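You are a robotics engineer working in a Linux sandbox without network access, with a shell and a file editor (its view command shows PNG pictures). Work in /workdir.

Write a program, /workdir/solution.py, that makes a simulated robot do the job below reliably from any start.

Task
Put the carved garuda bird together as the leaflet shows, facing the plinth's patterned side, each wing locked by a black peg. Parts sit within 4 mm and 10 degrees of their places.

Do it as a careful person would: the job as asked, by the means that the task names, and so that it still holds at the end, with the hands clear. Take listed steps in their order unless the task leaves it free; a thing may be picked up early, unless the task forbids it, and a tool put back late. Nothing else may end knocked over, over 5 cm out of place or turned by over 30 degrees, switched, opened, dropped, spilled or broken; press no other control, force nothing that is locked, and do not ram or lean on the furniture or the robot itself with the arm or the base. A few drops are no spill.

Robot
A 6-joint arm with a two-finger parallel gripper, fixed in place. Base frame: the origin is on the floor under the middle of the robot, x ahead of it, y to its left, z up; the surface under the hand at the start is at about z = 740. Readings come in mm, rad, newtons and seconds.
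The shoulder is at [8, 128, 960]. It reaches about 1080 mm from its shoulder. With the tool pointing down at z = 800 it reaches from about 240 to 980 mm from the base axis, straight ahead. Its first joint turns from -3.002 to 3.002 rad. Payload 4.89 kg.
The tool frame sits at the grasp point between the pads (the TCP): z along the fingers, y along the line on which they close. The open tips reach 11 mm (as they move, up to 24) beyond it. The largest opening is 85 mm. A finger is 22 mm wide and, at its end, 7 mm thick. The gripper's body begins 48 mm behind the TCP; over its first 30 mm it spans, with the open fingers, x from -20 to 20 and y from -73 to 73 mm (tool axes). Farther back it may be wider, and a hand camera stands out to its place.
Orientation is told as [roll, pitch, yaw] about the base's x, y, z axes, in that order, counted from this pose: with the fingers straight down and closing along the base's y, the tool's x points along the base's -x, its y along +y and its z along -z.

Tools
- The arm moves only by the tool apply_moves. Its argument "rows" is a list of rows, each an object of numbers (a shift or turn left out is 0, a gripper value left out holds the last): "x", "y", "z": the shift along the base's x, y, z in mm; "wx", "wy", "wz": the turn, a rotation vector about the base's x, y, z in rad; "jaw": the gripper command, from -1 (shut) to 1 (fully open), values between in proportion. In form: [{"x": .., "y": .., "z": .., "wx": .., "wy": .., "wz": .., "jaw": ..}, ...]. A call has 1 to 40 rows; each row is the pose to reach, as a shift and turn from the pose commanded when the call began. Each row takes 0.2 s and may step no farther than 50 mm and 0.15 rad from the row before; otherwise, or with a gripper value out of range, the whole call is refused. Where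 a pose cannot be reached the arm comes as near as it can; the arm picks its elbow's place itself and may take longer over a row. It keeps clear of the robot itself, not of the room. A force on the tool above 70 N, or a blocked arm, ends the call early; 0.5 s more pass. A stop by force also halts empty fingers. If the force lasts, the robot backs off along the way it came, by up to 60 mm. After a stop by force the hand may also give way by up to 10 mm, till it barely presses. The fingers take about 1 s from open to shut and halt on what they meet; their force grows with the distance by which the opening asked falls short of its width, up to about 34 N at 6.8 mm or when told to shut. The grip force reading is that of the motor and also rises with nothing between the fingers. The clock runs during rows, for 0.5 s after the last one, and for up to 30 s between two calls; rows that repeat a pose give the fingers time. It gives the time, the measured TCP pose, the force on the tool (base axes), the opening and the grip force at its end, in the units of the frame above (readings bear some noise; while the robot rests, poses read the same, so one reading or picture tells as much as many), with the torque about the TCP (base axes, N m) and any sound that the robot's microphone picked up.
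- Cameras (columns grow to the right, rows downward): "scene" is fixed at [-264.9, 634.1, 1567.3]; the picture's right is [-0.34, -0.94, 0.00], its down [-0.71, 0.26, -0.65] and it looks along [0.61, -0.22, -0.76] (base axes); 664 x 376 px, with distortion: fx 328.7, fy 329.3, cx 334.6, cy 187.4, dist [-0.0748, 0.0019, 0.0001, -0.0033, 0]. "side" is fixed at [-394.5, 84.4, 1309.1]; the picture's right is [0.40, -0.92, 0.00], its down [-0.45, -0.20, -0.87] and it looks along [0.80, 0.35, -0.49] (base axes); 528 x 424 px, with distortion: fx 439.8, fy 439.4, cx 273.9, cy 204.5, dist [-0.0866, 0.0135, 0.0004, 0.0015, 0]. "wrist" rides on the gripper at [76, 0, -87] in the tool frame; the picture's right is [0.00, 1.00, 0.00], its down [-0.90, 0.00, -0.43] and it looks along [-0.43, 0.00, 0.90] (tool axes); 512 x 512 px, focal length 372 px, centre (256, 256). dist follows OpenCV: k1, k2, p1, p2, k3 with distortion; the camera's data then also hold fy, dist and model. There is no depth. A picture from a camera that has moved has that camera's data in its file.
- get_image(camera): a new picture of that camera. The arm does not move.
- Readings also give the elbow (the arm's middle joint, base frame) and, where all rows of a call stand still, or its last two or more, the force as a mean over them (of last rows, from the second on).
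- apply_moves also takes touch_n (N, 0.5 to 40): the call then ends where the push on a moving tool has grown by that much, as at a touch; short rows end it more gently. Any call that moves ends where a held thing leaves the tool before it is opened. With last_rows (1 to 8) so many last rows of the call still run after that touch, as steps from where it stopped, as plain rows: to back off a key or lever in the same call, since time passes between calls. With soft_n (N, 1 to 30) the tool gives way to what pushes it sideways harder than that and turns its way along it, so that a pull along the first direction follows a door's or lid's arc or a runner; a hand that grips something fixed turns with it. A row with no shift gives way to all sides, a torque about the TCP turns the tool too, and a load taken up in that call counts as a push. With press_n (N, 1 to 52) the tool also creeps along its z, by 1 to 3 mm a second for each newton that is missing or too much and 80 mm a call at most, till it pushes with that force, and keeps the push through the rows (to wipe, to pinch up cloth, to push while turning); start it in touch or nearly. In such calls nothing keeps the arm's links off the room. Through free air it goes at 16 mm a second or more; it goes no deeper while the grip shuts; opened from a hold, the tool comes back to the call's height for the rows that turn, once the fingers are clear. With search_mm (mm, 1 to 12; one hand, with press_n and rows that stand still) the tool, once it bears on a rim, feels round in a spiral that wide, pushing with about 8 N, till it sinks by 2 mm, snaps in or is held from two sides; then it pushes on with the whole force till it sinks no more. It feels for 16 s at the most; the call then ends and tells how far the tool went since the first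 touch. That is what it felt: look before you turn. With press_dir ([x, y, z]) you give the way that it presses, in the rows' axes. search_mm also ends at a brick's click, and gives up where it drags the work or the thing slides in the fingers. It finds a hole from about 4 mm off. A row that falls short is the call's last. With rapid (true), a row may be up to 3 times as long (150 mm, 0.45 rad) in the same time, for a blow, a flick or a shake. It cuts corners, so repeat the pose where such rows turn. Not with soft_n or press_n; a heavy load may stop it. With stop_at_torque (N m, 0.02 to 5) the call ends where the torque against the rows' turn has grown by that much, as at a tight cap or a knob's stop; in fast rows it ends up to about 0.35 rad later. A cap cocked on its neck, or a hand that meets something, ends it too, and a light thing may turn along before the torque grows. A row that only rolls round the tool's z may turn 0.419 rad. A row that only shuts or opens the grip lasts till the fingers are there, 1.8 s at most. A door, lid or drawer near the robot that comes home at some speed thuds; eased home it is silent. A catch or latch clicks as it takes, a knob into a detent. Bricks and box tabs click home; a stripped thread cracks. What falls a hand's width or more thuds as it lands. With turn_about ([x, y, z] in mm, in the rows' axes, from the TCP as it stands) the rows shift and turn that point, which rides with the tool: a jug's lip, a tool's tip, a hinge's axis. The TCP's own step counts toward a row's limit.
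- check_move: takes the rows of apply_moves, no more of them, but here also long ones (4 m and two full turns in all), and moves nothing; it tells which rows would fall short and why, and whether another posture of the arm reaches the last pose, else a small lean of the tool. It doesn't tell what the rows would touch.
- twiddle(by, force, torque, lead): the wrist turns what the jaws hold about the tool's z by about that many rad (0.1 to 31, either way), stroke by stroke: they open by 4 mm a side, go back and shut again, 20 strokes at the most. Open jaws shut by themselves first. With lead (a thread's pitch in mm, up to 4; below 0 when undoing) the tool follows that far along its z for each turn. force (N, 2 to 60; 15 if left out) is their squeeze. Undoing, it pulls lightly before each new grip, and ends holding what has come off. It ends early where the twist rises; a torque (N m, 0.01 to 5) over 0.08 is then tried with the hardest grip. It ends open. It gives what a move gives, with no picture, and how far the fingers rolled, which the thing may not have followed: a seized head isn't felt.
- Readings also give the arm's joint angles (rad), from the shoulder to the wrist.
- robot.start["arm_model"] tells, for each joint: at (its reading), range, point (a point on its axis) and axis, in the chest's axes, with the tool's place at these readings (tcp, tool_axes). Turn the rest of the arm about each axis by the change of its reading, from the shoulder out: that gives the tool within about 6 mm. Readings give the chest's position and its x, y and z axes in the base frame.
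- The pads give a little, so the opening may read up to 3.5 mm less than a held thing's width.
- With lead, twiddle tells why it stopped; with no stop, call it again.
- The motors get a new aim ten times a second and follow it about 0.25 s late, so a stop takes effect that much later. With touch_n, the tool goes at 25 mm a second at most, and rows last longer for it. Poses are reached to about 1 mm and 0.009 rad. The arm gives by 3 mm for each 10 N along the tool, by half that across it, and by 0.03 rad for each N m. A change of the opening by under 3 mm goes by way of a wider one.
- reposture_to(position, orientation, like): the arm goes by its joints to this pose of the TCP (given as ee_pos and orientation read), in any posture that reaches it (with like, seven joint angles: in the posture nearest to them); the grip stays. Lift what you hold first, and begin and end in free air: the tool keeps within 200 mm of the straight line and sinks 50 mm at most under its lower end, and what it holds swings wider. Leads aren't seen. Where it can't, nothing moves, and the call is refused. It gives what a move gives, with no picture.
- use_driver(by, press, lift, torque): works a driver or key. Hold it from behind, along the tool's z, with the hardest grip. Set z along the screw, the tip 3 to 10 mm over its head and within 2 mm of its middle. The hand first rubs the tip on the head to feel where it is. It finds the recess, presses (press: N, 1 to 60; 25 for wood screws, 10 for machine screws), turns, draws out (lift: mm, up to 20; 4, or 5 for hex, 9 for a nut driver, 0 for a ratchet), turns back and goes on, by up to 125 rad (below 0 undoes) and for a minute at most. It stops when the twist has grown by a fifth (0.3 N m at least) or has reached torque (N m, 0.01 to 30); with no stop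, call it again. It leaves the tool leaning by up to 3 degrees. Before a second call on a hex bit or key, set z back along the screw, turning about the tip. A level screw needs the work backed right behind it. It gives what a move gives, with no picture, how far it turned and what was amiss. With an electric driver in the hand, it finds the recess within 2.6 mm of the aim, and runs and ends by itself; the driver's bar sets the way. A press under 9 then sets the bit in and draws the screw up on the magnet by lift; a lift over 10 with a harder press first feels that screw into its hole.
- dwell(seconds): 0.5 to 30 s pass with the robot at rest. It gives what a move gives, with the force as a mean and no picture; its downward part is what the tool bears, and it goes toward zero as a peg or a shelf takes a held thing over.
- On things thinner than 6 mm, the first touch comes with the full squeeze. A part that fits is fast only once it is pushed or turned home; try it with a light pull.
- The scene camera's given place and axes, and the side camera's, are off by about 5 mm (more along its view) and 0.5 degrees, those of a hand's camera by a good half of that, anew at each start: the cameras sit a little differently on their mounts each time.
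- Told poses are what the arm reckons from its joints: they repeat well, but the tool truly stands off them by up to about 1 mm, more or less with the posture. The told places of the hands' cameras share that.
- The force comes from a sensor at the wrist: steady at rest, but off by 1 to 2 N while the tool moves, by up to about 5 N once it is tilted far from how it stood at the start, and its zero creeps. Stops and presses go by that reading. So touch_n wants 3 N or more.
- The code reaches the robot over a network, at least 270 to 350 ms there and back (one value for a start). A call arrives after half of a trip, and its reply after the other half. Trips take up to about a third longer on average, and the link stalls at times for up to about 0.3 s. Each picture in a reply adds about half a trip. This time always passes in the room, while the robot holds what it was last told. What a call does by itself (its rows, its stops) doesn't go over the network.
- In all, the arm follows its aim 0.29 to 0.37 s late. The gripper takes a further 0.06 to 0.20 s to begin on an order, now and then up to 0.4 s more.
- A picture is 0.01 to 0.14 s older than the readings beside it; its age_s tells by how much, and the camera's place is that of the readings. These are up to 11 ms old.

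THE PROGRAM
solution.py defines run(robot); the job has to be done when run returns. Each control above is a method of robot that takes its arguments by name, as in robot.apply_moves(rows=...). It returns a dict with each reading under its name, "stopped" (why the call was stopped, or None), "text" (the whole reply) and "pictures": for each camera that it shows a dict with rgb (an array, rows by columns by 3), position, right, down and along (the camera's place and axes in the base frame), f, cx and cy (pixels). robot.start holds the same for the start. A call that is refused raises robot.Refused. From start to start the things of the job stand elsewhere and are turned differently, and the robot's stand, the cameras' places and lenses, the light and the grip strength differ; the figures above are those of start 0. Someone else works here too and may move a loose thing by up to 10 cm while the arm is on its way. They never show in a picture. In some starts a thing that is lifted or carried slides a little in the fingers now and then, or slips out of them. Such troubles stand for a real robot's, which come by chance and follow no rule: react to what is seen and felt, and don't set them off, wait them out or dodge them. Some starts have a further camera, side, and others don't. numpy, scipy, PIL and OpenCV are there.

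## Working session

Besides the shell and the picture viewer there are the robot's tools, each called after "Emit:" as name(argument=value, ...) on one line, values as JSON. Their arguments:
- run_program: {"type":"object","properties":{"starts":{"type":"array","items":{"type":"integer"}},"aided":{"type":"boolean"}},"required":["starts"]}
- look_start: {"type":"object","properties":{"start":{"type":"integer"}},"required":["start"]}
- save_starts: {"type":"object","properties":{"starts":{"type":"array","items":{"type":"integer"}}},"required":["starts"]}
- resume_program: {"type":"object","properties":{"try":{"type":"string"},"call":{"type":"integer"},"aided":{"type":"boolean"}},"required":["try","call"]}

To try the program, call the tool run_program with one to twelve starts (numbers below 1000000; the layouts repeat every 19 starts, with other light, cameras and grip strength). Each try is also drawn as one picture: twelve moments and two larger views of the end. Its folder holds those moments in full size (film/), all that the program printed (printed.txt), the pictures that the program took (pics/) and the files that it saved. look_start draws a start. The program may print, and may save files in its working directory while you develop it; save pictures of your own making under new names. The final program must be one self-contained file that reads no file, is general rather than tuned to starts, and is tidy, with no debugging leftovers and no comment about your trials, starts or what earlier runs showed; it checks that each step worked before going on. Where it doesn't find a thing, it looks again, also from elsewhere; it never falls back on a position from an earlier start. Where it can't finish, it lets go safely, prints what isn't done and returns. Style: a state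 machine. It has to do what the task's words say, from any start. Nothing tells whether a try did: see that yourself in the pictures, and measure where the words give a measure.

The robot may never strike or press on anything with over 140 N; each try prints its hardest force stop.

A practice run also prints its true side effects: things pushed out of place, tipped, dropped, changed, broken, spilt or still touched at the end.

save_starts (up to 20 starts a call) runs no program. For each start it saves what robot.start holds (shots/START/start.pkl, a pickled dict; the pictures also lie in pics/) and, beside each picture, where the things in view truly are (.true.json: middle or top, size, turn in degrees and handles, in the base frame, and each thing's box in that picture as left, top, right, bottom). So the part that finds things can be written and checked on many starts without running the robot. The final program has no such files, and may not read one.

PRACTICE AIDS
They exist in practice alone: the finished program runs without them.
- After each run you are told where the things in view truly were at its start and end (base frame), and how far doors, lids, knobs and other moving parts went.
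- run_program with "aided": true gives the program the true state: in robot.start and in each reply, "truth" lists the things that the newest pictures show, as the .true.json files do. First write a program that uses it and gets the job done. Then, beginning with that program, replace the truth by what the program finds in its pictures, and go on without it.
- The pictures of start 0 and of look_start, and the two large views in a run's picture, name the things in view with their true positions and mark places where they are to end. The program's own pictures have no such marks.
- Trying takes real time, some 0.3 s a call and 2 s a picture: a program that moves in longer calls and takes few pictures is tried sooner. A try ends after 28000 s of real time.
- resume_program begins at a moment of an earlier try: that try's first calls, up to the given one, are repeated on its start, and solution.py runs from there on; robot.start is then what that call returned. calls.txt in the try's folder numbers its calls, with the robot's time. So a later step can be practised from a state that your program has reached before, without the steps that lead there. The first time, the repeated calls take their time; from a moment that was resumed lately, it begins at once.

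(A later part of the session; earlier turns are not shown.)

Emit:
run_program(starts=[0,1,2,3,6,8,10,11,13,14,16,18], aided=true)

```text
start 0: the program ran to its end; ended at 834 s after 418 calls; force stops 0; side effects: garuda wing0 is still touched; picture: runs/028_start0/film.png
truly, at the start (base frame, mm): bird plinth middle [429.0, 527.0, 754.0], turned 5.0 degrees; carved bird body middle [327.0, 385.0, 768.0], turned -81.0 degrees; bird leg middle [234.0, 418.0, 780.0], turned -96.0 degrees; carved wing middle [719.0, 493.0, 793.0], turned 171.0 degrees; black locking peg middle [-22.0, 587.0, 745.0], turned 113.0 degrees; bird leg middle [159.0, 390.0, 780.0], turned -64.0 degrees; carved wing middle [802.0, 383.0, 793.0], turned -9.0 degrees; black locking peg middle [72.0, 391.0, 746.0], turned -102.0 degrees; fan-shaped tail middle [654.0, 402.0, 807.0], turned -9.0 degrees; bird neck middle [512.0, 304.0, 768.0], turned -33.0 degrees; beaked bird head middle [523.0, 379.0, 756.0], turned -151.0 degrees; red crest middle [198.0, 520.0, 773.0], turned -33.0 degrees; wing holder middle [751.0, 437.0, 753.0], turned -9.0 degrees
truly, at the end (base frame, mm): bird plinth middle [429.0, 527.0, 754.0], turned 5.0 degrees; carved bird body middle [429.0, 534.0, 846.0], turned 6.0 degrees; bird leg middle [445.0, 528.0, 791.0], turned 5.0 degrees; carved wing middle [309.0, 526.0, 888.0], turned -175.0 degrees; black locking peg middle [-22.0, 587.0, 745.0], turned 113.0 degrees; bird leg middle [415.0, 525.0, 791.0], turned 5.0 degrees; carved wing middle [501.0, 545.0, 885.0], turned 6.0 degrees; black locking peg middle [72.0, 391.0, 746.0], turned -102.0 degrees; fan-shaped tail middle [654.0, 402.0, 807.0], turned -9.0 degrees;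 bird neck middle [512.0, 304.0, 768.0], turned -33.0 degrees; beaked bird head middle [523.0, 379.0, 756.0], turned -151.0 degrees; red crest middle [198.0, 520.0, 773.0], turned -33.0 degrees; leg holder middle [158.0, 596.0, 751.0], turned -33.0 degrees; bird leaflet middle [498.0, 742.0, 873.0], turned -7.0 degrees
END RECOVER undone ['right wing', 'left peg', 'right peg', 'tail', 'neck', 'head', 'crest'] clock 833.4 cpu 105 real 834 MB 268

start 1: the program ran to its end; ended at 1415 s after 698 calls; force stops 0; side effects: none; picture: runs/028_start1/film.png
truly, at the start (base frame, mm): bird plinth middle [512.0, 446.0, 754.0], turned -9.0 degrees; carved bird body middle [328.0, 321.0, 768.0], turned 6.0 degrees; bird leg middle [228.0, 375.0, 780.0], turned 68.0 degrees; carved wing middle [755.0, 419.0, 793.0], turned -169.0 degrees; black locking peg middle [64.0, 456.0, 746.0], turned -82.0 degrees; bird leg middle [206.0, 637.0, 780.0], turned -106.0 degrees; carved wing middle [870.0, 344.0, 793.0], turned 11.0 degrees; black locking peg middle [163.0, 352.0, 746.0], turned -61.0 degrees; fan-shaped tail middle [724.0, 312.0, 807.0], turned 11.0 degrees; bird neck middle [116.0, 612.0, 768.0], turned 126.0 degrees; beaked bird head middle [452.0, 279.0, 756.0], turned 85.0 degrees; red crest middle [334.0, 447.0, 773.0], turned -6.0 degrees; wing holder middle [803.0, 377.0, 753.0], turned 11.0 degrees
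truly, at the end (base frame, mm): bird plinth middle [512.0, 446.0, 754.0], turned -9.0 degrees; carved bird body middle [513.0, 453.0, 846.0], turned -7.0 degrees; bird leg middle [497.0, 448.0, 791.0], turned -9.0 degrees; carved wing middle [586.0, 448.0, 885.0], turned -7.0 degrees; black locking peg middle [495.0, 459.0, 865.0], turned -9.0 degrees; bird leg middle [527.0, 444.0, 791.0], turned -9.0 degrees; carved wing middle [441.0, 466.0, 885.0], turned 173.0 degrees; black locking peg middle [532.0, 455.0, 865.0], turned -78.0 degrees; fan-shaped tail middle [516.0, 480.0, 915.0], turned -6.0 degrees; bird neck middle [511.0, 434.0, 889.0], turned 171.0 degrees; beaked bird head middle [510.0, 425.0, 922.0], turned -9.0 degrees; red crest middle [511.0, 435.0, 949.0], turned 81.0 degrees; bird leaflet middle [544.0, 704.0, 873.0], turned -11.0 degrees; leg holder middle [264.0, 498.0, 751.0], turned -6.0 degrees; wing holder middle [803.0, 377.0, 753.0], turned 11.0 degrees
END DONE undone [] clock 1415.1 cpu 269 real 1544 MB 317

start 2: the program ran to its end; ended at 853 s after 419 calls; force stops 0; side effects: none; picture: runs/028_start2/film.png
truly, at the start (base frame, mm): bird plinth middle [462.0, 542.0, 754.0], turned 6.0 degrees; carved bird body middle [343.0, 406.0, 768.0], turned 115.0 degrees; bird leg middle [207.0, 667.0, 780.0], turned -90.0 degrees; carved wing middle [730.0, 505.0, 793.0], turned 174.0 degrees; black locking peg middle [7.0, 461.0, 746.0], turned -173.0 degrees; bird leg middle [68.0, 711.0, 780.0], turned -129.0 degrees; carved wing middle [819.0, 401.0, 793.0], turned -6.0 degrees; black locking peg middle [281.0, 631.0, 746.0], turned -121.0 degrees; fan-shaped tail middle [670.0, 411.0, 807.0], turned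 -6.0 degrees; bird neck middle [147.0, 363.0, 768.0], turned 162.0 degrees; beaked bird head middle [568.0, 342.0, 756.0], turned 68.0 degrees; red crest middle [252.0, 505.0, 773.0], turned -6.0 degrees
truly, at the end (base frame, mm): bird plinth middle [462.0, 542.0, 754.0], turned 6.0 degrees; carved bird body middle [462.0, 550.0, 846.0], turned 7.0 degrees; bird leg middle [448.0, 541.0, 791.0], turned 6.0 degrees; carved wing middle [389.0, 546.0, 885.0], turned -174.0 degrees; black locking peg middle [443.0, 552.0, 865.0], turned 83.0 degrees; bird leg middle [477.0, 544.0, 791.0], turned 6.0 degrees; carved wing middle [534.0, 562.0, 885.0], turned 6.0 degrees; black locking peg middle [339.0, 696.0, 745.0], turned -121.0 degrees; fan-shaped tail middle [670.0, 411.0, 807.0], turned -6.0 degrees; bird neck middle [147.0, 363.0, 768.0], turned 162.0 degrees; beaked bird head middle [556.0, 306.0, 756.0], turned 28.0 degrees; red crest middle [252.0, 505.0, 773.0], turned -6.0 degrees; bird leaflet middle [441.0, 789.0, 873.0], turned -11.0 degrees; leg holder middle [182.0, 555.0, 751.0], turned -6.0 degrees
END RECOVER undone ['left peg', 'tail', 'neck', 'head', 'crest'] clock 851.9 cpu 176 real 1027 MB 258

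start 3: the program ran to its end; ended at 1209 s after 613 calls; force stops 0; side effects: none; picture: runs/028_start3/film.png
truly, at the start (base frame, mm): bird plinth middle [582.0, 461.0, 754.0], turned -3.0 degrees; carved bird body middle [394.0, 314.0, 768.0], turned 1.0 degrees; bird leg middle [232.0, 678.0, 780.0], turned 23.0 degrees; carved wing middle [800.0, 367.0, 793.0], turned -160.0 degrees; black locking peg middle [156.0, 411.0, 746.0], turned -19.0 degrees; bird leg middle [352.0, 613.0, 780.0], turned 88.0 degrees; carved wing middle [925.0, 311.0, 793.0], turned 20.0 degrees; black locking peg middle [223.0, 316.0, 746.0], turned -3.0 degrees; fan-shaped tail middle [786.0, 255.0, 807.0], turned 20.0 degrees; bird neck middle [458.0, 370.0, 768.0], turned -39.0 degrees; beaked bird head middle [618.0, 260.0, 756.0], turned 11.0 degrees; red crest middle [392.0, 432.0, 773.0], turned -9.0 degrees; leg holder middle [325.0, 486.0, 751.0], turned -9.0 degrees
truly, at the end (base frame, mm): bird plinth middle [582.0, 461.0, 754.0], turned -3.0 degrees; carved bird body middle [584.0, 468.0, 846.0], turned -4.0 degrees; bird leg middle [568.0, 462.0, 791.0], turned -3.0 degrees; carved wing middle [511.0, 478.0, 885.0], turned 175.0 degrees; black locking peg middle [566.0, 474.0, 865.0], turned 65.0 degrees; bird leg middle [598.0, 460.0, 791.0], turned -3.0 degrees; carved wing middle [657.0, 467.0, 885.0], turned -4.0 degrees; black locking peg middle [602.0, 470.0, 865.0], turned -120.0 degrees; fan-shaped tail middle [586.0, 494.0, 915.0], turned -4.0 degrees; bird neck middle [582.0, 448.0, 889.0], turned -7.0 degrees; beaked bird head middle [582.0, 439.0, 922.0], turned -3.0 degrees; red crest middle [582.0, 448.0, 949.0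], turned -93.0 degrees; bird leaflet middle [631.0, 648.0, 873.0], turned -22.0 degrees; leg holder middle [325.0, 486.0, 751.0], turned -9.0 degrees; wing holder middle [858.0, 339.0, 753.0], turned 26.0 degrees
END DONE undone [] clock 1209.1 cpu 166 real 1250 MB 275

start 6: the program ran to its end; ended at 1316 s after 666 calls; force stops 0; side effects: none; picture: runs/028_start6/film.png
truly, at the start (base frame, mm): bird plinth middle [511.0, 517.0, 754.0], turned -9.0 degrees; carved bird body middle [384.0, 359.0, 768.0], turned 83.0 degrees; bird leg middle [99.0, 687.0, 780.0], turned -158.0 degrees; carved wing middle [780.0, 508.0, 793.0], turned 155.0 degrees; black locking peg middle [182.0, 778.0, 746.0], turned -115.0 degrees; bird leg middle [130.0, 447.0, 780.0], turned -145.0 degrees; carved wing middle [830.0, 380.0, 793.0], turned -25.0 degrees; black locking peg middle [240.0, 526.0, 767.0], turned 3.0 degrees; fan-shaped tail middle [692.0, 438.0, 807.0], turned -25.0 degrees; bird neck middle [362.0, 460.0, 768.0], turned 16.0 degrees; beaked bird head middle [595.0, 339.0, 756.0], turned 143.0 degrees; red crest middle [340.0, 531.0, 773.0], turned 3.0 degrees; leg holder middle [263.0, 569.0, 751.0], turned 3.0 degrees; bird leaflet middle [543.0, 789.0, 873.0], turned -7.0 degrees
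truly, at the end (base frame, mm): bird plinth middle [511.0, 517.0, 754.0], turned -9.0 degrees; carved bird body middle [513.0, 524.0, 846.0], turned -11.0 degrees; bird leg middle [526.0, 515.0, 791.0], turned -11.0 degrees; carved wing middle [586.0, 515.0, 885.0], turned -11.0 degrees; black locking peg middle [496.0, 531.0, 865.0], turned 57.0 degrees; bird leg middle [497.0, 520.0, 791.0], turned -9.0 degrees; carved wing middle [442.0, 542.0, 885.0], turned 169.0 degrees; black locking peg middle [532.0, 525.0, 865.0], turned -90.0 degrees; fan-shaped tail middle [519.0, 550.0, 915.0], turned 170.0 degrees; bird neck middle [510.0, 505.0, 889.0], turned 166.0 degrees; beaked bird head middle [508.0, 495.0, 922.0], turned -10.0 degrees; red crest middle [510.0, 505.0, 949.0], turned 81.0 degrees; leg holder middle [263.0, 569.0, 751.0], turned 3.0 degrees; bird leaflet middle [543.0, 789.0, 873.0], turned -7.0 degrees; wing holder middle [795.0, 446.0, 753.0], turned -25.0 degrees
END DONE undone [] clock 1316.2 cpu 172 real 1334 MB 288

start 8: the program ran to its end; ended at 1002 s after 525 calls; force stops 0; side effects: none; picture: runs/028_start8/film.png
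truly, at the start (base frame, mm): bird plinth middle [432.0, 392.0, 754.0], turned 8.0 degrees; carved bird body middle [312.0, 229.0, 768.0], turned 164.0 degrees; bird leg middle [404.0, 194.0, 780.0], turned 109.0 degrees; carved wing middle [715.0, 355.0, 793.0], turned 179.0 degrees; black locking peg middle [310.0, 488.0, 746.0], turned -130.0 degrees; bird leg middle [7.0, 337.0, 780.0], turned -46.0 degrees; carved wing middle [812.0, 258.0, 793.0], turned -1.0 degrees; black locking peg middle [152.0, 377.0, 767.0], turned -9.0 degrees; fan-shaped tail middle [662.0, 256.0, 807.0], turned -1.0 degrees; bird neck middle [240.0, 305.0, 768.0], turned 142.0 degrees; beaked bird head middle [578.0, 205.0, 756.0], turned -79.0 degrees; red crest middle [251.0, 361.0, 773.0], turned -9.0 degrees; leg holder middle [184.0, 415.0, 751.0], turned -9.0 degrees; bird leaflet middle [486.0, 621.0, 873.0], turned -15.0 degrees
truly, at the end (base frame, mm): bird plinth middle [432.0, 392.0, 754.0], turned 8.0 degrees; carved bird body middle [431.0, 399.0, 846.0], turned 8.0 degrees; bird leg middle [417.0, 389.0, 791.0], turned 8.0 degrees; carved wing middle [503.0, 412.0, 885.0], turned 8.0 degrees; black locking peg middle [413.0, 400.0, 865.0], turned 115.0 degrees; bird leg middle [447.0, 393.0, 791.0], turned 7.0 degrees; carved wing middle [358.0, 393.0, 885.0], turned -172.0 degrees; black locking peg middle [449.0, 405.0, 865.0], turned 40.0 degrees; fan-shaped tail middle [428.0, 424.0, 915.0], turned 8.0 degrees; bird neck middle [434.0, 379.0, 889.0], turned -80.0 degrees; beaked bird head middle [435.0, 369.0, 922.0], turned 8.0 degrees; red crest middle [433.0, 379.0, 949.0], turned 98.0 degrees; bird leaflet middle [486.0, 621.0, 873.0], turned -15.0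 degrees; leg holder middle [184.0, 415.0, 751.0], turned -9.0 degrees; wing holder middle [753.0, 304.0, 753.0], turned -1.0 degrees
END DONE undone [] clock 1002.1 cpu 144 real 1089 MB 246

start 10: the program ran to its end; ended at 1517 s after 787 calls; force stops 0; side effects: garuda head on the floor; picture: runs/028_start10/film.png
truly, at the start (base frame, mm): bird plinth middle [623.0, -45.0, 754.0], turned -50.0 degrees; carved bird body middle [414.0, -43.0, 768.0], turned -115.0 degrees; bird leg middle [554.0, 279.0, 780.0], turned 76.0 degrees; carved wing middle [847.0, -225.0, 793.0], turned 134.0 degrees; black locking peg middle [379.0, 202.0, 768.0], turned 49.0 degrees; bird leg middle [329.0, 332.0, 780.0], turned -37.0 degrees; carved wing middle [848.0, -362.0, 793.0], turned -46.0 degrees; black locking peg middle [344.0, 78.0, 746.0], turned 29.0 degrees; fan-shaped tail middle [740.0, -259.0, 807.0], turned -46.0 degrees; bird neck middle [303.0, 208.0, 768.0], turned 48.0 degrees; beaked bird head middle [485.0, -146.0, 756.0], turned 5.0 degrees; red crest middle [521.0, 77.0, 773.0], turned -46.0 degrees; leg holder middle [499.0, 161.0, 751.0], turned -46.0 degrees; wing holder middle [839.0, -288.0, 753.0], turned -46.0 degrees
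truly, at the end (base frame, mm): bird plinth middle [623.0, -45.0, 754.0], turned -50.0 degrees; carved bird body middle [628.0, -41.0, 846.0], turned -50.0 degrees; bird leg middle [632.0, -57.0, 791.0], turned -50.0 degrees; carved wing middle [678.0, -94.0, 885.0], turned -50.0 degrees; black locking peg middle [643.0, -52.0, 865.0], turned 96.0 degrees; bird leg middle [613.0, -33.0, 791.0], turned -50.0 degrees; carved wing middle [584.0, 18.0, 885.0], turned 131.0 degrees; black locking peg middle [619.0, -24.0, 865.0], turned 54.0 degrees; fan-shaped tail middle [648.0, -24.0, 915.0], turned -50.0 degrees; bird neck middle [613.0, -53.0, 889.0], turned 129.0 degrees; beaked bird head middle [728.0, -621.0, 13.0], turned -155.0 degrees; red crest middle [521.0, 77.0, 773.0], turned -46.0 degrees; bird leaflet middle [850.0, 114.0, 873.0], turned -54.0 degrees; leg holder middle [499.0, 161.0, 751.0], turned -46.0 degrees
END RECOVER undone ['head', 'crest'] clock 1516.1 cpu 184 real 1424 MB 280

start 11: the program ran to its end; ended at 780 s after 393 calls; force stops 0; side effects: garuda body on the floor; picture: runs/028_start11/film.png
truly, at the start (base frame, mm): bird plinth middle [492.0, 356.0, 754.0], turned 132.0 degrees; carved bird body middle [351.0, 292.0, 768.0], turned 80.0 degrees; bird leg middle [227.0, 652.0, 780.0], turned 162.0 degrees; carved wing middle [806.0, 471.0, 793.0], turned 170.0 degrees; black locking peg middle [277.0, 402.0, 746.0], turned -90.0 degrees; bird leg middle [250.0, 340.0, 780.0], turned -135.0 degrees; carved wing middle [887.0, 360.0, 793.0], turned -10.0 degrees; black locking peg middle [191.0, 407.0, 746.0], turned -100.0 degrees; fan-shaped tail middle [739.0, 381.0, 807.0], turned -10.0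 degrees; bird neck middle [420.0, 481.0, 768.0], turned -87.0 degrees; beaked bird head middle [646.0, 311.0, 756.0], turned 122.0 degrees; red crest middle [294.0, 487.0, 773.0], turned 2.0 degrees; bird leaflet middle [555.0, 699.0, 873.0], turned -10.0 degrees; leg holder middle [217.0, 527.0, 751.0], turned 2.0 degrees
truly, at the end (base frame, mm): bird plinth middle [492.0, 356.0, 754.0], turned 132.0 degrees; carved bird body middle [1009.0, -15.0, 28.0], turned -126.0 degrees; bird leg middle [482.0, 367.0, 791.0], turned 132.0 degrees; carved wing middle [806.0, 471.0, 793.0], turned 170.0 degrees; black locking peg middle [277.0, 402.0, 746.0], turned -90.0 degrees; bird leg middle [502.0, 346.0, 791.0], turned 133.0 degrees; carved wing middle [887.0, 360.0, 793.0], turned -10.0 degrees; black locking peg middle [191.0, 407.0, 746.0], turned -100.0 degrees; fan-shaped tail middle [739.0, 381.0, 807.0], turned -10.0 degrees; bird neck middle [420.0, 481.0, 768.0], turned -87.0 degrees; beaked bird head middle [646.0, 311.0, 756.0], turned 122.0 degrees; red crest middle [294.0, 487.0, 773.0], turned 2.0 degrees; bird leaflet middle [555.0, 699.0, 873.0], turned -10.0 degrees; leg holder middle [217.0, 527.0, 751.0], turned 2.0 degrees
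END RECOVER undone ['body', 'left wing', 'right wing', 'left peg', 'right peg', 'tail', 'neck', 'head', 'crest'] clock 778.8 cpu 94 real 735 MB 242

start 13: the program ran to its end; ended at 1773 s after 888 calls; force stops 0; side effects: none; picture: runs/028_start13/film.png
truly, at the start (base frame, mm): bird plinth middle [405.0, 552.0, 754.0], turned -9.0 degrees; carved bird body middle [330.0, 398.0, 768.0], turned 136.0 degrees; bird leg middle [35.0, 419.0, 780.0], turned 116.0 degrees; carved wing middle [646.0, 514.0, 793.0], turned -179.0 degrees; black locking peg middle [-63.0, 756.0, 746.0], turned -93.0 degrees; bird leg middle [-25.0, 598.0, 780.0], turned 136.0 degrees; carved wing middle [747.0, 421.0, 793.0], turned 1.0 degrees; black locking peg middle [12.0, 497.0, 746.0], turned -100.0 degrees; fan-shaped tail middle [598.0, 413.0, 807.0], turned 1.0 degrees; bird neck middle [171.0, 446.0, 751.0], turned 174.0 degrees; beaked bird head middle [502.0, 371.0, 756.0], turned -173.0 degrees; red crest middle [232.0, 544.0, 773.0], turned -13.0 degrees; leg holder middle [168.0, 603.0, 751.0], turned -13.0 degrees
truly, at the end (base frame, mm): bird plinth middle [405.0, 553.0, 754.0], turned -9.0 degrees; carved bird body middle [406.0, 561.0, 846.0], turned -9.0 degrees; bird leg middle [420.0, 551.0, 791.0], turned -8.0 degrees; carved wing middle [479.0, 552.0, 885.0], turned -10.0 degrees; black locking peg middle [389.0, 568.0, 865.0], turned -34.0 degrees; bird leg middle [390.0, 556.0, 791.0], turned -9.0 degrees; carved wing middle [335.0, 577.0, 885.0], turned 171.0 degrees; black locking peg middle [425.0, 562.0, 865.0], turned -179.0 degrees; fan-shaped tail middle [411.0, 587.0, 915.0], turned -9.0 degrees; bird neck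 middle [403.0, 541.0, 889.0], turned -6.0 degrees; beaked bird head middle [402.0, 532.0, 922.0], turned -10.0 degrees; red crest middle [403.0, 541.0, 949.0], turned -99.0 degrees; leg holder middle [168.0, 603.0, 751.0], turned -13.0 degrees; bird leaflet middle [419.0, 825.0, 873.0], turned -12.0 degrees; wing holder middle [687.0, 465.0, 753.0], turned 1.0 degrees
END DONE undone [] clock 1772.9 cpu 228 real 1699 MB 286

start 14: the program ran to its end; ended at 941 s after 348 calls; force stops 0; side effects: none; picture: runs/028_start14/film.png
truly, at the start (base frame, mm): bird plinth middle [577.0, 54.0, 754.0], turned -54.0 degrees; carved bird body middle [404.0, 8.0, 768.0], turned -11.0 degrees; bird leg middle [331.0, 94.0, 780.0], turned 172.0 degrees; carved wing middle [828.0, -120.0, 793.0], turned 118.0 degrees; black locking peg middle [247.0, 363.0, 746.0], turned 135.0 degrees; bird leg middle [453.0, 421.0, 780.0], turned 84.0 degrees; carved wing middle [791.0, -252.0, 793.0], turned -62.0 degrees; black locking peg middle [560.0, 370.0, 746.0], turned -133.0 degrees; fan-shaped tail middle [716.0, -122.0, 807.0], turned -62.0 degrees; bird neck middle [246.0, 183.0, 768.0], turned 65.0 degrees; beaked bird head middle [541.0, -113.0, 756.0], turned -150.0 degrees; red crest middle [462.0, 130.0, 773.0], turned -47.0 degrees; leg holder middle [442.0, 214.0, 751.0], turned -47.0 degrees
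truly, at the end (base frame, mm): bird plinth middle [577.0, 54.0, 754.0], turned -54.0 degrees; carved bird body middle [583.0, 58.0, 846.0], turned -55.0 degrees; bird leg middle [569.0, 66.0, 791.0], turned -54.0 degrees; carved wing middle [725.0, -82.0, 765.0], turned 49.0 degrees; black locking peg middle [247.0, 363.0, 746.0], turned 135.0 degrees; bird leg middle [586.0, 42.0, 791.0], turned -55.0 degrees; carved wing middle [791.0, -252.0, 793.0], turned -62.0 degrees; black locking peg middle [560.0, 370.0, 746.0], turned -133.0 degrees; fan-shaped tail middle [716.0, -122.0, 807.0], turned -60.0 degrees; bird neck middle [246.0, 183.0, 768.0], turned 65.0 degrees; beaked bird head middle [541.0, -113.0, 756.0], turned -150.0 degrees; red crest middle [462.0, 130.0, 773.0], turned -47.0 degrees; wing holder middle [803.0, -178.0, 753.0], turned -62.0 degrees; bird leaflet middle [796.0, 211.0, 873.0], turned -56.0 degrees; leg holder middle [442.0, 214.0, 751.0], turned -47.0 degrees
END RECOVER undone ['left wing', 'right wing', 'left peg', 'right peg', 'tail', 'neck', 'head', 'crest'] clock 940.0 cpu 949 real 1949 MB 289

start 16: the program ran to its end; ended at 764 s after 368 calls; force stops 0; side effects: none; picture: runs/028_start16/film.png
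truly, at the start (base frame, mm): bird plinth middle [441.0, 517.0, 754.0], turned -9.0 degrees; carved bird body middle [272.0, 367.0, 768.0], turned -23.0 degrees; bird leg middle [94.0, 403.0, 780.0], turned -105.0 degrees; carved wing middle [644.0, 491.0, 793.0], turned -175.0 degrees; black locking peg middle [31.0, 558.0, 759.0], turned -9.0 degrees; bird leg middle [230.0, 713.0, 753.0], turned -23.0 degrees; carved wing middle [750.0, 404.0, 793.0], turned 5.0 degrees; black locking peg middle [25.0, 465.0, 746.0], turned -13.0 degrees; fan-shaped tail middle [601.0, 387.0, 807.0], turned 5.0 degrees; bird neck middle [161.0, 753.0, 768.0], turned -25.0 degrees; beaked bird head middle [463.0, 316.0, 756.0], turned 61.0 degrees; red crest middle [222.0, 545.0, 773.0], turned -9.0 degrees; wing holder middle [687.0, 444.0, 753.0], turned 5.0 degrees
truly, at the end (base frame, mm): bird plinth middle [441.0, 517.0, 754.0], turned -9.0 degrees; carved bird body middle [441.0, 524.0, 846.0], turned -9.0 degrees; bird leg middle [455.0, 514.0, 791.0], turned -9.0 degrees; carved wing middle [514.0, 517.0, 884.0], turned -8.0 degrees; black locking peg middle [31.0, 558.0, 759.0], turned -9.0 degrees; bird leg middle [426.0, 519.0, 791.0], turned -8.0 degrees; carved wing middle [-66.0, 660.0, 745.0], turned 167.0 degrees; black locking peg middle [25.0, 465.0, 746.0], turned -13.0 degrees; fan-shaped tail middle [601.0, 387.0, 807.0], turned 5.0 degrees; bird neck middle [161.0, 753.0, 768.0], turned -25.0 degrees; beaked bird head middle [463.0, 316.0, 756.0], turned 61.0 degrees; red crest middle [222.0, 545.0, 773.0], turned -9.0 degrees; leg holder middle [155.0, 599.0, 751.0], turned -9.0 degrees; blue-skirted little puppet middle [-383.0, 592.0, 797.0],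 turned -9.0 degrees; painted backdrop middle [-445.0, 710.0, 818.0], turned -9.0 degrees; figure holder middle [-454.0, 651.0, 751.0], turned -9.0 degrees
END RECOVER undone ['right wing', 'left peg', 'right peg', 'tail', 'neck', 'head', 'crest'] clock 764.1 cpu 318 real 1238 MB 342

start 18: the program ran to its end; ended at 1275 s after 635 calls; force stops 0; side effects: none; picture: runs/028_start18/film.png
truly, at the start (base frame, mm): bird plinth middle [412.0, 512.0, 754.0], turned 8.0 degrees; carved bird body middle [329.0, 306.0, 768.0], turned 166.0 degrees; bird leg middle [180.0, 395.0, 780.0], turned 109.0 degrees; carved wing middle [683.0, 449.0, 793.0], turned -176.0 degrees; black locking peg middle [-35.0, 570.0, 746.0], turned -64.0 degrees; bird leg middle [135.0, 337.0, 780.0], turned -127.0 degrees; carved wing middle [789.0, 362.0, 793.0], turned 4.0 degrees; black locking peg middle [104.0, 413.0, 746.0], turned -140.0 degrees; fan-shaped tail middle [641.0, 346.0, 807.0], turned 4.0 degrees; bird neck middle [22.0, 372.0, 768.0], turned 52.0 degrees; beaked bird head middle [571.0, 276.0, 756.0], turned -107.0 degrees; red crest middle [213.0, 437.0, 773.0], turned -27.0 degrees; leg holder middle [166.0, 510.0, 751.0], turned -27.0 degrees; bird leaflet middle [479.0, 725.0, 873.0], turned 3.0 degrees
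truly, at the end (base frame, mm): bird plinth middle [412.0, 512.0, 754.0], turned 8.0 degrees; carved bird body middle [412.0, 520.0, 846.0], turned 9.0 degrees; bird leg middle [428.0, 514.0, 791.0], turned 8.0 degrees; carved wing middle [484.0, 534.0, 885.0], turned 9.0 degrees; black locking peg middle [430.0, 526.0, 865.0], turned -70.0 degrees; bird leg middle [398.0, 510.0, 791.0], turned 8.0 degrees; carved wing middle [339.0, 513.0, 885.0], turned -172.0 degrees; black locking peg middle [393.0, 521.0, 865.0], turned 65.0 degrees; fan-shaped tail middle [408.0, 545.0, 915.0], turned 9.0 degrees; bird neck middle [415.0, 500.0, 889.0], turned 7.0 degrees; beaked bird head middle [417.0, 490.0, 922.0], turned 8.0 degrees; red crest middle [416.0, 500.0, 949.0], turned -82.0 degrees; bird leaflet middle [479.0, 725.0, 873.0], turned 3.0 degrees; leg holder middle [166.0, 510.0, 751.0], turned -27.0 degrees; wing holder middle [727.0, 403.0, 753.0], turned 4.0 degrees
END DONE undone [] clock 1275.2 cpu 163 real 1279 MB 301
```

```bash
cd /workdir && df -h . | tail -1 && ls runs | head -50 && wc -l src/*.py && dev/sm 028 | cut -c1-220
```

```text
/dev/vda        252G   31G   51G  39% /
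002_start4
003_start4
004_start4
005_start4
006_start1
006_start14
006_start2
006_start23
006_start36
006_start4
006_start5
006_start7
007_start4
008_start0
009_start0
010_start0
011_start0
012_start1
012_start2
012_start3
012_start4
012_start5
012_start6
013_start1
014_start1
015_start1
016_start1
017_start1
023_start2
023_start7
024_start10
024_start11
024_start13
024_start14
024_start16
024_start8
025_start12
025_start15
025_start17
025_start18
025_start19
025_start20
025_start22
025_start24
025_start25
025_start33
025_start4
025_start9
027_start0
027_start14
    92 src/a_geometry.py
   186 src/b_shapes.py
   174 src/c_parts.py
   100 src/d_kinematics.py
   235 src/e_pictures.py
   312 src/f_finding.py
   143 src/g_space.py
   284 src/h_grasps.py
   125 src/i_arm.py
   181 src/j_scene.py
   240 src/k_lookout.py
   326 src/l_job.py
  2398 total
## 028_start0: END RECOVER undone ['right wing', 'left peg', 'right peg', 'tail', 'neck', 'head', 'crest'] clock 833.4 cpu 105 real 834 MB 268
 #128 CARRY: the body slipped out of the fingers; #135 SEARCH body; #144 SEARCH body; #162 SET_DOWN body; #221 wing press 1; #249 CARRY: the wing slipped out of the fingers; #250 SEARCH wing; #278 INSERT: the bird is not
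## 028_start1: END DONE undone [] clock 1415.1 cpu 269 real 1544 MB 317
 #68 CARRY: the leg slipped out of the fingers; #69 SEARCH leg; #160 CARRY: the body slipped out of the fingers; #167 SEARCH body; #185 CARRY: the wing slipped out of the fingers; #192 SEARCH wing; #201 SEARCH wing; #219
## 028_start10: END RECOVER undone ['head', 'crest'] clock 1516.1 cpu 184 real 1424 MB 280
 #65 CARRY: the leg slipped out of the fingers; #66 SEARCH leg; #93 leg sights 7; #164 CARRY: the body slipped out of the fingers; #171 SEARCH body; #180 SEARCH body; #189 SEARCH body; #207 SET_DOWN body; #266 wing press
## 028_start11: END RECOVER undone ['body', 'left wing', 'right wing', 'left peg', 'right peg', 'tail', 'neck', 'head', 'crest'] clock 778.8 cpu 94 real 735 MB 242
 #130 CARRY: the body slipped out of the fingers; #137 SEARCH body; #146 SEARCH body; #155 SEARCH body; #235 SEARCH: no body is to be seen; #236 SEARCH body; #314 SEARCH: no body is to be seen; #315 SEARCH body; #393 SEA
## 028_start13: END DONE undone [] clock 1772.9 cpu 228 real 1699 MB 286
 #130 CARRY: the body slipped out of the fingers; #137 SEARCH body; #146 SEARCH body; #164 SET_DOWN body; #223 wing press 1; #257 wing press 1; #285 SET_DOWN peg; #339 SET_DOWN peg; #362 CARRY: the peg slipped out of the
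## 028_start14: END RECOVER undone ['left wing', 'right wing', 'left peg', 'right peg', 'tail', 'neck', 'head', 'crest'] clock 940.0 cpu 949 real 1949 MB 289
 #131 CARRY: the body slipped out of the fingers; #138 SEARCH body; #147 SEARCH body; #165 SET_DOWN body; #188 body sights 5; #223 CARRY: the wing slipped out of the fingers; #230 SEARCH wing; #239 SEARCH wing; #248 SHOV
## 028_start16: END RECOVER undone ['right wing', 'left peg', 'right peg', 'tail', 'neck', 'head', 'crest'] clock 764.1 cpu 318 real 1238 MB 342
 #83 SET_DOWN leg; #168 CARRY: the body slipped out of the fingers; #175 SEARCH body; #184 SEARCH body; #202 SET_DOWN body; #230 body press 1; #258 CARRY: the wing slipped out of the fingers; #259 CHECK: there is no room
## 028_start18: END DONE undone [] clock 1275.2 cpu 163 real 1279 MB 301
 #166 CARRY: the wing slipped out of the fingers; #173 SEARCH wing; #182 SEARCH wing; #205 wing press 1; #233 CARRY: the wing slipped out of the fingers; #234 SEARCH wing; #261 SET_DOWN wing; #289 wing press 1; #317 SET_
## 028_start2: END RECOVER undone ['left peg', 'tail', 'neck', 'head', 'crest'] clock 851.9 cpu 176 real 1027 MB 258
 #65 CARRY: the leg slipped out of the fingers; #66 SEARCH leg; #75 SEARCH leg; #156 CARRY: the body slipped out of the fingers; #163 SEARCH body; #172 SEARCH body; #172 SEARCH body; #226 wing press 1; #259 wing press 1;
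## 028_start3: END DONE undone [] clock 1209.1 cpu 166 real 1250 MB 275
 #165 wing press 1; #199 wing press 1; #227 SET_DOWN peg; #251 CARRY: the peg slipped out of the fingers; #258 SEARCH peg; #267 SEARCH peg; #285 SET_DOWN peg; #402 CARRY: the neck slipped out of the fingers; #409 SEARCH 
## 028_start6: END DONE undone [] clock 1316.2 cpu 172 real 1334 MB 288
 #68 CARRY: the leg slipped out of the fingers; #69 SEARCH leg; #158 CARRY: the body slipped out of the fingers; #165 SEARCH body; #174 SEARCH body; #228 wing press 1; #256 CARRY: the wing slipped out of the fingers; #26
## 028_start8: END DONE undone [] clock 1002.1 cpu 144 real 1089 MB 246
 #164 CARRY: the wing slipped out of the fingers; #165 SEARCH wing; #197 wing press 1; #231 wing press 1; #259 SET_DOWN peg; #408 CARRY: the head slipped out of the fingers; #415 SEARCH head; #424 SEARCH head; #442 SET_D
```

```bash
cd /workdir && cat src/l_job.py
```

```text
# ----------------------------------------------------------------------------
# The job, as a state machine. Each state's method returns the next state.
# ----------------------------------------------------------------------------

State = enum.Enum('State', 'SURVEY CHOOSE SEARCH LOCATE APPROACH SHOVE PICK CARRY INSERT '
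                           'PRESS SET_DOWN RELEASE CHECK RECOVER FINISH GIVE_UP DONE')
HOVER = 6.0
LEAST_MATCH = 0.2
MOST_SETBACKS = 16

# Where to aim in turn: aside and up for a wing, which binds if low but not if a little high;
# for the other parts, steps along and across the camera's line of sight, and twists.
WING_NUDGES = ((0, 1), (0, 3), (0, -1), (1, 1.5), (-1, 1.5), (0, 5), (0, -3))
NUDGES = ((0, 0, 0), (0, 0, 0), (1.3, 0, 0), (-1.3, 0, 0), (0, 0, 7), (0, 0, -7),
          (2.8, 0, 0), (-2.8, 0, 0), (0, 1.3, 0), (0, -1.3, 0))


class Job:
    def __init__(self, robot):
        self.arm = Arm(robot)
        self.scene = Scene(self.arm.tool)
        self.lookout = Lookout(self.arm, self.scene)
        self.part, self.places, self.plan, self.offset = None, [], None, None
        self.fewest_undone, self.setbacks = len(PLACES), 0

    def step(self, state):
        if self.setbacks >= MOST_SETBACKS:
            state = State.GIVE_UP
        try:
            return getattr(self, state.name.lower())()
        except Mishap as mishap:
            print(f'{state.name}: {mishap}')
            if isinstance(mishap, Dropped):
                self.scene.lost.append(self.arm.let_go())
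            self.setbacks += 1
            return State.RECOVER

    def undone(self):
        return [place for place in PLACES.values() if not self.scene.is_home(place)]

    def survey(self):
        """Find everything on the table, and measure the camera against the plinth."""
        scene, lookout = self.scene, self.lookout
        views = lookout.survey()
        scene.loose.clear()
        scene.discover(['plinth'], views)
        if not scene.bird:
            raise Mishap('the plinth is not to be seen')
        lookout.calibrate(views)
        scene.discover(FURNITURE + PARTS, views)
        plinth = scene.bird['plinth']
        close = lookout.views_of(plinth.centre, 250, (45, 85, 45, 65, 45), scene.things(plinth), apart=65)
        if lookout.calibrate(close, views) < GOOD_LIKENESS:
            scene.bird.clear()
            raise Mishap('the plinth is not where it was')
        lookout.review(views + close)
        scene.discover(FURNITURE + PARTS, views + close)
        return State.CHOOSE

    def choose(self):
        """Take up the first step of the leaflet that is not done."""
        scene, undone = self.scene, self.undone()
        if len(undone) < self.fewest_undone:
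            self.fewest_undone, self.setbacks = len(undone), 0
        if not undone:
            return State.FINISH
        self.plan, self.places = None, [place for place in undone if place.kind == undone[0].kind]
        for place in self.places:
            if place.name in scene.bird:
                self.setbacks += 1
                # A peg that stays far out stands on its wing's tenon.
                if place.kind == 'peg' and scene.gap(place) > 14 and self.setbacks % 2:
                    place = PLACES[place.name.replace('peg', 'wing')]
                self.part, self.places = scene.bird[place.name], [place]
                return State.APPROACH
        parts = [thing for thing in scene.loose if thing.kind == undone[0].kind]
        if scene.lost or not parts:
            return State.SEARCH
        self.part = max(parts, key=lambda part: tilt_of(part.pose))
        return State.LOCATE

    def search(self):
        """Look where things were lost; failing that, everywhere, and behind the large things."""
        scene, kind = self.scene, self.places[0].kind
        if scene.lost and self.setbacks % 4 < 3:
            thing = scene.lost.pop()
            if thing.kind in scene.missing(FURNITURE + PARTS):
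                self.lookout.search_near(thing.centre, (70, 50, 50))
            return State.CHOOSE
        scene.lost.clear()
        scene.discover(FURNITURE + PARTS, self.lookout.survey())
        for thing in scene.things():
            if thing.kind in FURNITURE and kind in scene.missing(PARTS):
                self.lookout.search_near(thing.centre, (35, 35, 35, 35))
        if not any(thing.kind == kind for thing in scene.loose):
            self.setbacks += 3
            raise Mishap(f'no {kind} is to be seen')
        return State.CHOOSE

    def locate(self):
        self.lookout.locate(self.part)
        return State.APPROACH

    def plans(self):
        """Plans for the part, straight to its place or by way of the table, the safest first."""
        scene, part = self.scene, self.part
        goals = {place: same_poses(part.kind, scene.goal(place)) for place in self.places}
        if part in scene.loose:
            return routes(part, goals, scene.space(part), scene.free_spots(part))
        goals = {place: [nearest_same(part.kind, goals[place][0], part.pose)] for place in goals}
        return routes(part, goals, scene.space(part), [])

    def approach(self):
        """Choose a grasp, and bring the open hand up to it."""
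        part = self.part
        for plan in self.plans():
            grasp = plan.grasp
            tool = grasp.on(part)
            load = [hand_at(np.eye(4), grasp.width), part.at(inverse(grasp.frame))]
            onward = self.scene.space(part).ways(shift(z=grasp.lift) @ tool,
                                                 plan.halt() @ grasp.frame, load, 30)
            if any(onward) and self.arm.travel(tool @ shift(z=-APPROACH), self.scene.space(), grasp.opening):
                self.plan = plan
                return State.PICK
        if part not in self.scene.loose:
            raise Mishap(f'the {part.kind} is out of reach')
        return State.SHOVE

    def shove(self):
        """Push a part that cannot be gripped where it lies toward more room."""
        arm, scene, part = self.arm, self.scene, self.part
        for start, end in itertools.islice(shoves(part, scene.space(part), scene.handiness), 40):
            if arm.travel(start @ shift(z=-APPROACH), scene.space(), 2):
                if arm.feel(start, 4, 6):
                    arm.feel(end, 3, 5)
                arm.feel(arm.aim @ shift(z=-APPROACH), 5, 10)
                part.pose = shift(*(end - start)[:3, 3] * 0.7) @ part.pose
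                self.setbacks += 1
                return State.LOCATE
        raise Mishap(f'the {part.kind} is out of reach')

    def pick(self):
        """Make sure that the part is still there, grip it, and see how it sits in the fingers."""
        arm, scene, part, grasp = self.arm, self.scene, self.part, self.plan.grasp
        fitted, merit = best_fit([nudged(part, 0.7, 1)], scene.backdrops([arm.look()], part))
        if merit < SEATED_LIKENESS:
            raise Mishap(f'the {part.kind} has been moved')
        part.pose = fitted.pose
        tool = grasp.on(part)
        if not arm.feel(tool, 4, 6):
            if length((arm.tool - tool)[:3, 3]) > 3:
                raise Mishap(f'something is in the way to the {part.kind}')
            arm.go(shift(z=0.5) @ arm.aim)
        arm.grip(0)
        if abs(arm.opening - grasp.width) > 4:
            arm.grip(grasp.opening)
            raise Mishap(f'the fingers missed the {part.kind}')
        scene.remove(part)
        part.pose = tool @ inverse(grasp.frame)
        self.lookout.note_held(part, grasp)
        self.offset = self.offsets()[0]
        return State.PRESS if self.plan.place and self.is_entered() else State.CARRY

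    def tool_at(self, gap):
        """The tool's pose with which the held part is so far short of its place."""
        return self.plan.place.drawn_out(self.plan.goal, gap) @ self.offset @ inverse(self.arm.held.pose)

    def misfit(self):
        return self.plan.place.misfit(self.arm.tool @ self.arm.held.pose, self.plan.goal)

    def is_entered(self):
        gap, beside, angle = self.misfit()
        taper = 8 if self.part.kind == 'wing' else 5
        return -8 < gap < self.plan.place.depth - taper and beside < 7 and angle < 14 * DEG

    def carry(self):
        """Lift the part, and bring it before its place or over its spot on the table."""
        arm, plan = self.arm, self.plan
        arm.go(shift(z=plan.grasp.lift) @ arm.aim, 6)
        if not arm.travel(plan.halt() @ inverse(arm.held.pose), self.scene.space()):
            raise Mishap(f'there is no way to carry the {self.part.kind}')
        return State.INSERT if plan.place else State.SET_DOWN

    def sight(self, touching=False):
        """Look at the held part and the bird, and put the goal right."""
        arm, plan = self.arm, self.plan
        view = arm.look(touching)
        if arm.held.track(self.scene.backdrops([view])[0]) < LEAST_MATCH and not touching:
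            raise Mishap(f'the {self.part.kind} has slid too far in the fingers')
        sways = np.outer((3, 6, 9), plan.goal[:3, :3] @ plan.place.way)
        merits = self.lookout.track_bird([view], [arm.held.at(view.tool @ arm.held.pose)],
                                         sways if touching and self.part.kind == 'wing' else ())
        if max(merits['plinth'], merits[plan.place.parent]) < SEATED_LIKENESS:
            raise Mishap('the bird is not where it was')
        plan.goal = nearest_same(self.part.kind, self.scene.goal(plan.place), plan.goal)

    def offsets(self):
        """The aims to try, in the goal's frame."""
        if self.part.kind == 'wing':
            return [shift(0, aside, up) for aside, up in WING_NUDGES]
        along = -unit((inverse(self.plan.goal) @ self.arm.aim @ CAMERA_MOUNT)[:3, 3] * (1, 1, 0))
        return [upright(ahead * along + aside * np.cross(EZ, along), twist * DEG)
                for ahead, aside, twist in NUDGES if not twist or self.part.kind in TWISTING]

    def insert(self):
        """Line the part up by sight and push it in gently; if it meets the rim, aim anew."""
        arm, place = self.arm, self.plan.place
        # A wing goes half way at first: if it binds, the bird sways but the plinth stays put.
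        end = place.depth / 2 if place.kind == 'wing' else self.plan.short - 2
        self.sight()
        hover = self.tool_at(place.depth + HOVER)
        for self.offset in self.offsets():
            arm.feel(hover, 4, 10)
            self.sight()
            hover, mouth = (self.tool_at(place.depth + out) for out in (HOVER, 3))
            arm.follow(line(arm.aim, mouth, 5) + line(mouth, self.tool_at(end), 2), touch=5)
            self.sight(touching=True)
            if self.is_entered():
                return State.PRESS
        raise Mishap(f'the {place.name} does not go in')

    def press(self):
        """Push a part that has entered its place the rest of the way."""
        arm, plan = self.arm, self.plan
        if self.part.kind == 'wing':
            level = self.tool_at(self.misfit()[0])
            arm.follow(line(arm.aim, level, 2) + line(level, self.tool_at(-3), 2), touch=8)
            self.sight(touching=True)
            return State.RELEASE
        way = plan.goal[:3, :3] @ plan.place.way
        for force in (6, 9, 12):
            gap = self.misfit()[0] - plan.short
            if gap > force / 6 and self.is_entered():
                ahead = gap + force / 3 - (arm.aim - arm.tool)[:3, 3] @ way
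                arm.feel(shift(*way * ahead) @ arm.aim, 1.5, force)
                self.sight(touching=True)
        return State.RELEASE

    def set_down(self):
        """Lower the part till it stands."""
        arm, plan = self.arm, self.plan
        arm.held.track(self.scene.backdrops([arm.look()])[0])
        tool = plan.goal @ inverse(arm.held.pose)
        if arm.feel(shift(z=16) @ tool, 3, 6):
            arm.feel(shift(z=-4) @ tool, 1.2, 3)
        return State.RELEASE

    def release(self):
        """Open the fingers and draw them back."""
        arm, plan = self.arm, self.plan
        part = arm.let_go()
        if plan.place:
            self.scene.add(plan.place, part)
        else:
            self.scene.loose.append(part)
            self.setbacks += 1
        arm.grip(plan.opening)
        arm.go(arm.aim @ shift(z=-APPROACH), 6)
        self.part = part
        return State.CHECK if plan.place else State.LOCATE

    def check(self):
        """See whether the part sits in its place."""
        place, plinth = self.plan.place, self.scene.bird['plinth']
        target = apply(inverse(plinth.pose), self.scene.ideal(place.name)[:3, 3]) + (place.depth + 8) * EZ
        self.lookout.check_bird(np.minimum(target, 160), place.name)
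        return State.CHOOSE

    def recover(self):
        """Get clear after a mishap; a part that is still held goes back to where it was."""
        arm, scene, plan = self.arm, self.scene, self.plan
        if arm.held:
            if plan.place and self.is_entered():
                return State.RELEASE
            spot = self.part.centre if plan.place else scene.free_spots(self.part)[self.setbacks % 3]
            goal = shift(*(spot - self.part.centre)[:2]) @ self.part.pose
            if plan.place and self.misfit()[1] < 10:
                arm.go(self.tool_at(plan.place.depth + STAND_OFF), 6)
            self.plan = Plan(plan.grasp, goal, plan.grasp.opening)
            return State.CARRY
        for aside in (0, 20, 50) if scene.table else ():
            back = shift(*toward_easy_reach(arm.aim) * aside) @ arm.aim @ shift(z=-30)
            if scene.space().reaches(back):
                arm.feel(back, 5, 15)
                break
        if not scene.bird:
            return State.SURVEY
        if plan and plan.place and length((arm.tool - plan.goal)[:2, 3]) < 200:
            if plan.place.name not in scene.bird:
                scene.add(plan.place, self.part.at(plan.place.drawn_out(plan.goal, 5)))
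            return State.CHECK
        return State.CHOOSE

    def finish(self):
        """Check every part once more, and take the hand away."""
        self.lookout.check_bird((0, 0, 140))
        if self.undone():
            self.setbacks += 1
            return State.CHOOSE
        self.arm.travel(shift(z=80) @ self.arm.aim, self.scene.space())
        print('The bird is put together.')
        return State.DONE

    def give_up(self):
        """Lay down what is held, get clear, and say what is left."""
        arm, scene = self.arm, self.scene
        try:
            if arm.held:
                spot = scene.free_spots(self.part)[0]
                arm.travel(shift(*(spot - arm.aim[:3, 3])[:2]) @ arm.aim, scene.space())
                arm.feel(shift(z=TABLE_Z - arm.aim[2, 3]) @ arm.aim, 3, 5)
            arm.held = None
            arm.grip(min(WIDE_OPEN, arm.opening + 20))
            arm.feel(shift(z=80) @ arm.aim, 5, 15)
        except Mishap as mishap:
            print(f'GIVE_UP: {mishap}')
        print('Not done:', ', '.join(place.name for place in self.undone()) or 'the last check')
        return State.DONE


def run(robot):
    job, state = Job(robot), State.SURVEY
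    while state is not State.DONE:
        state = job.step(state)
```

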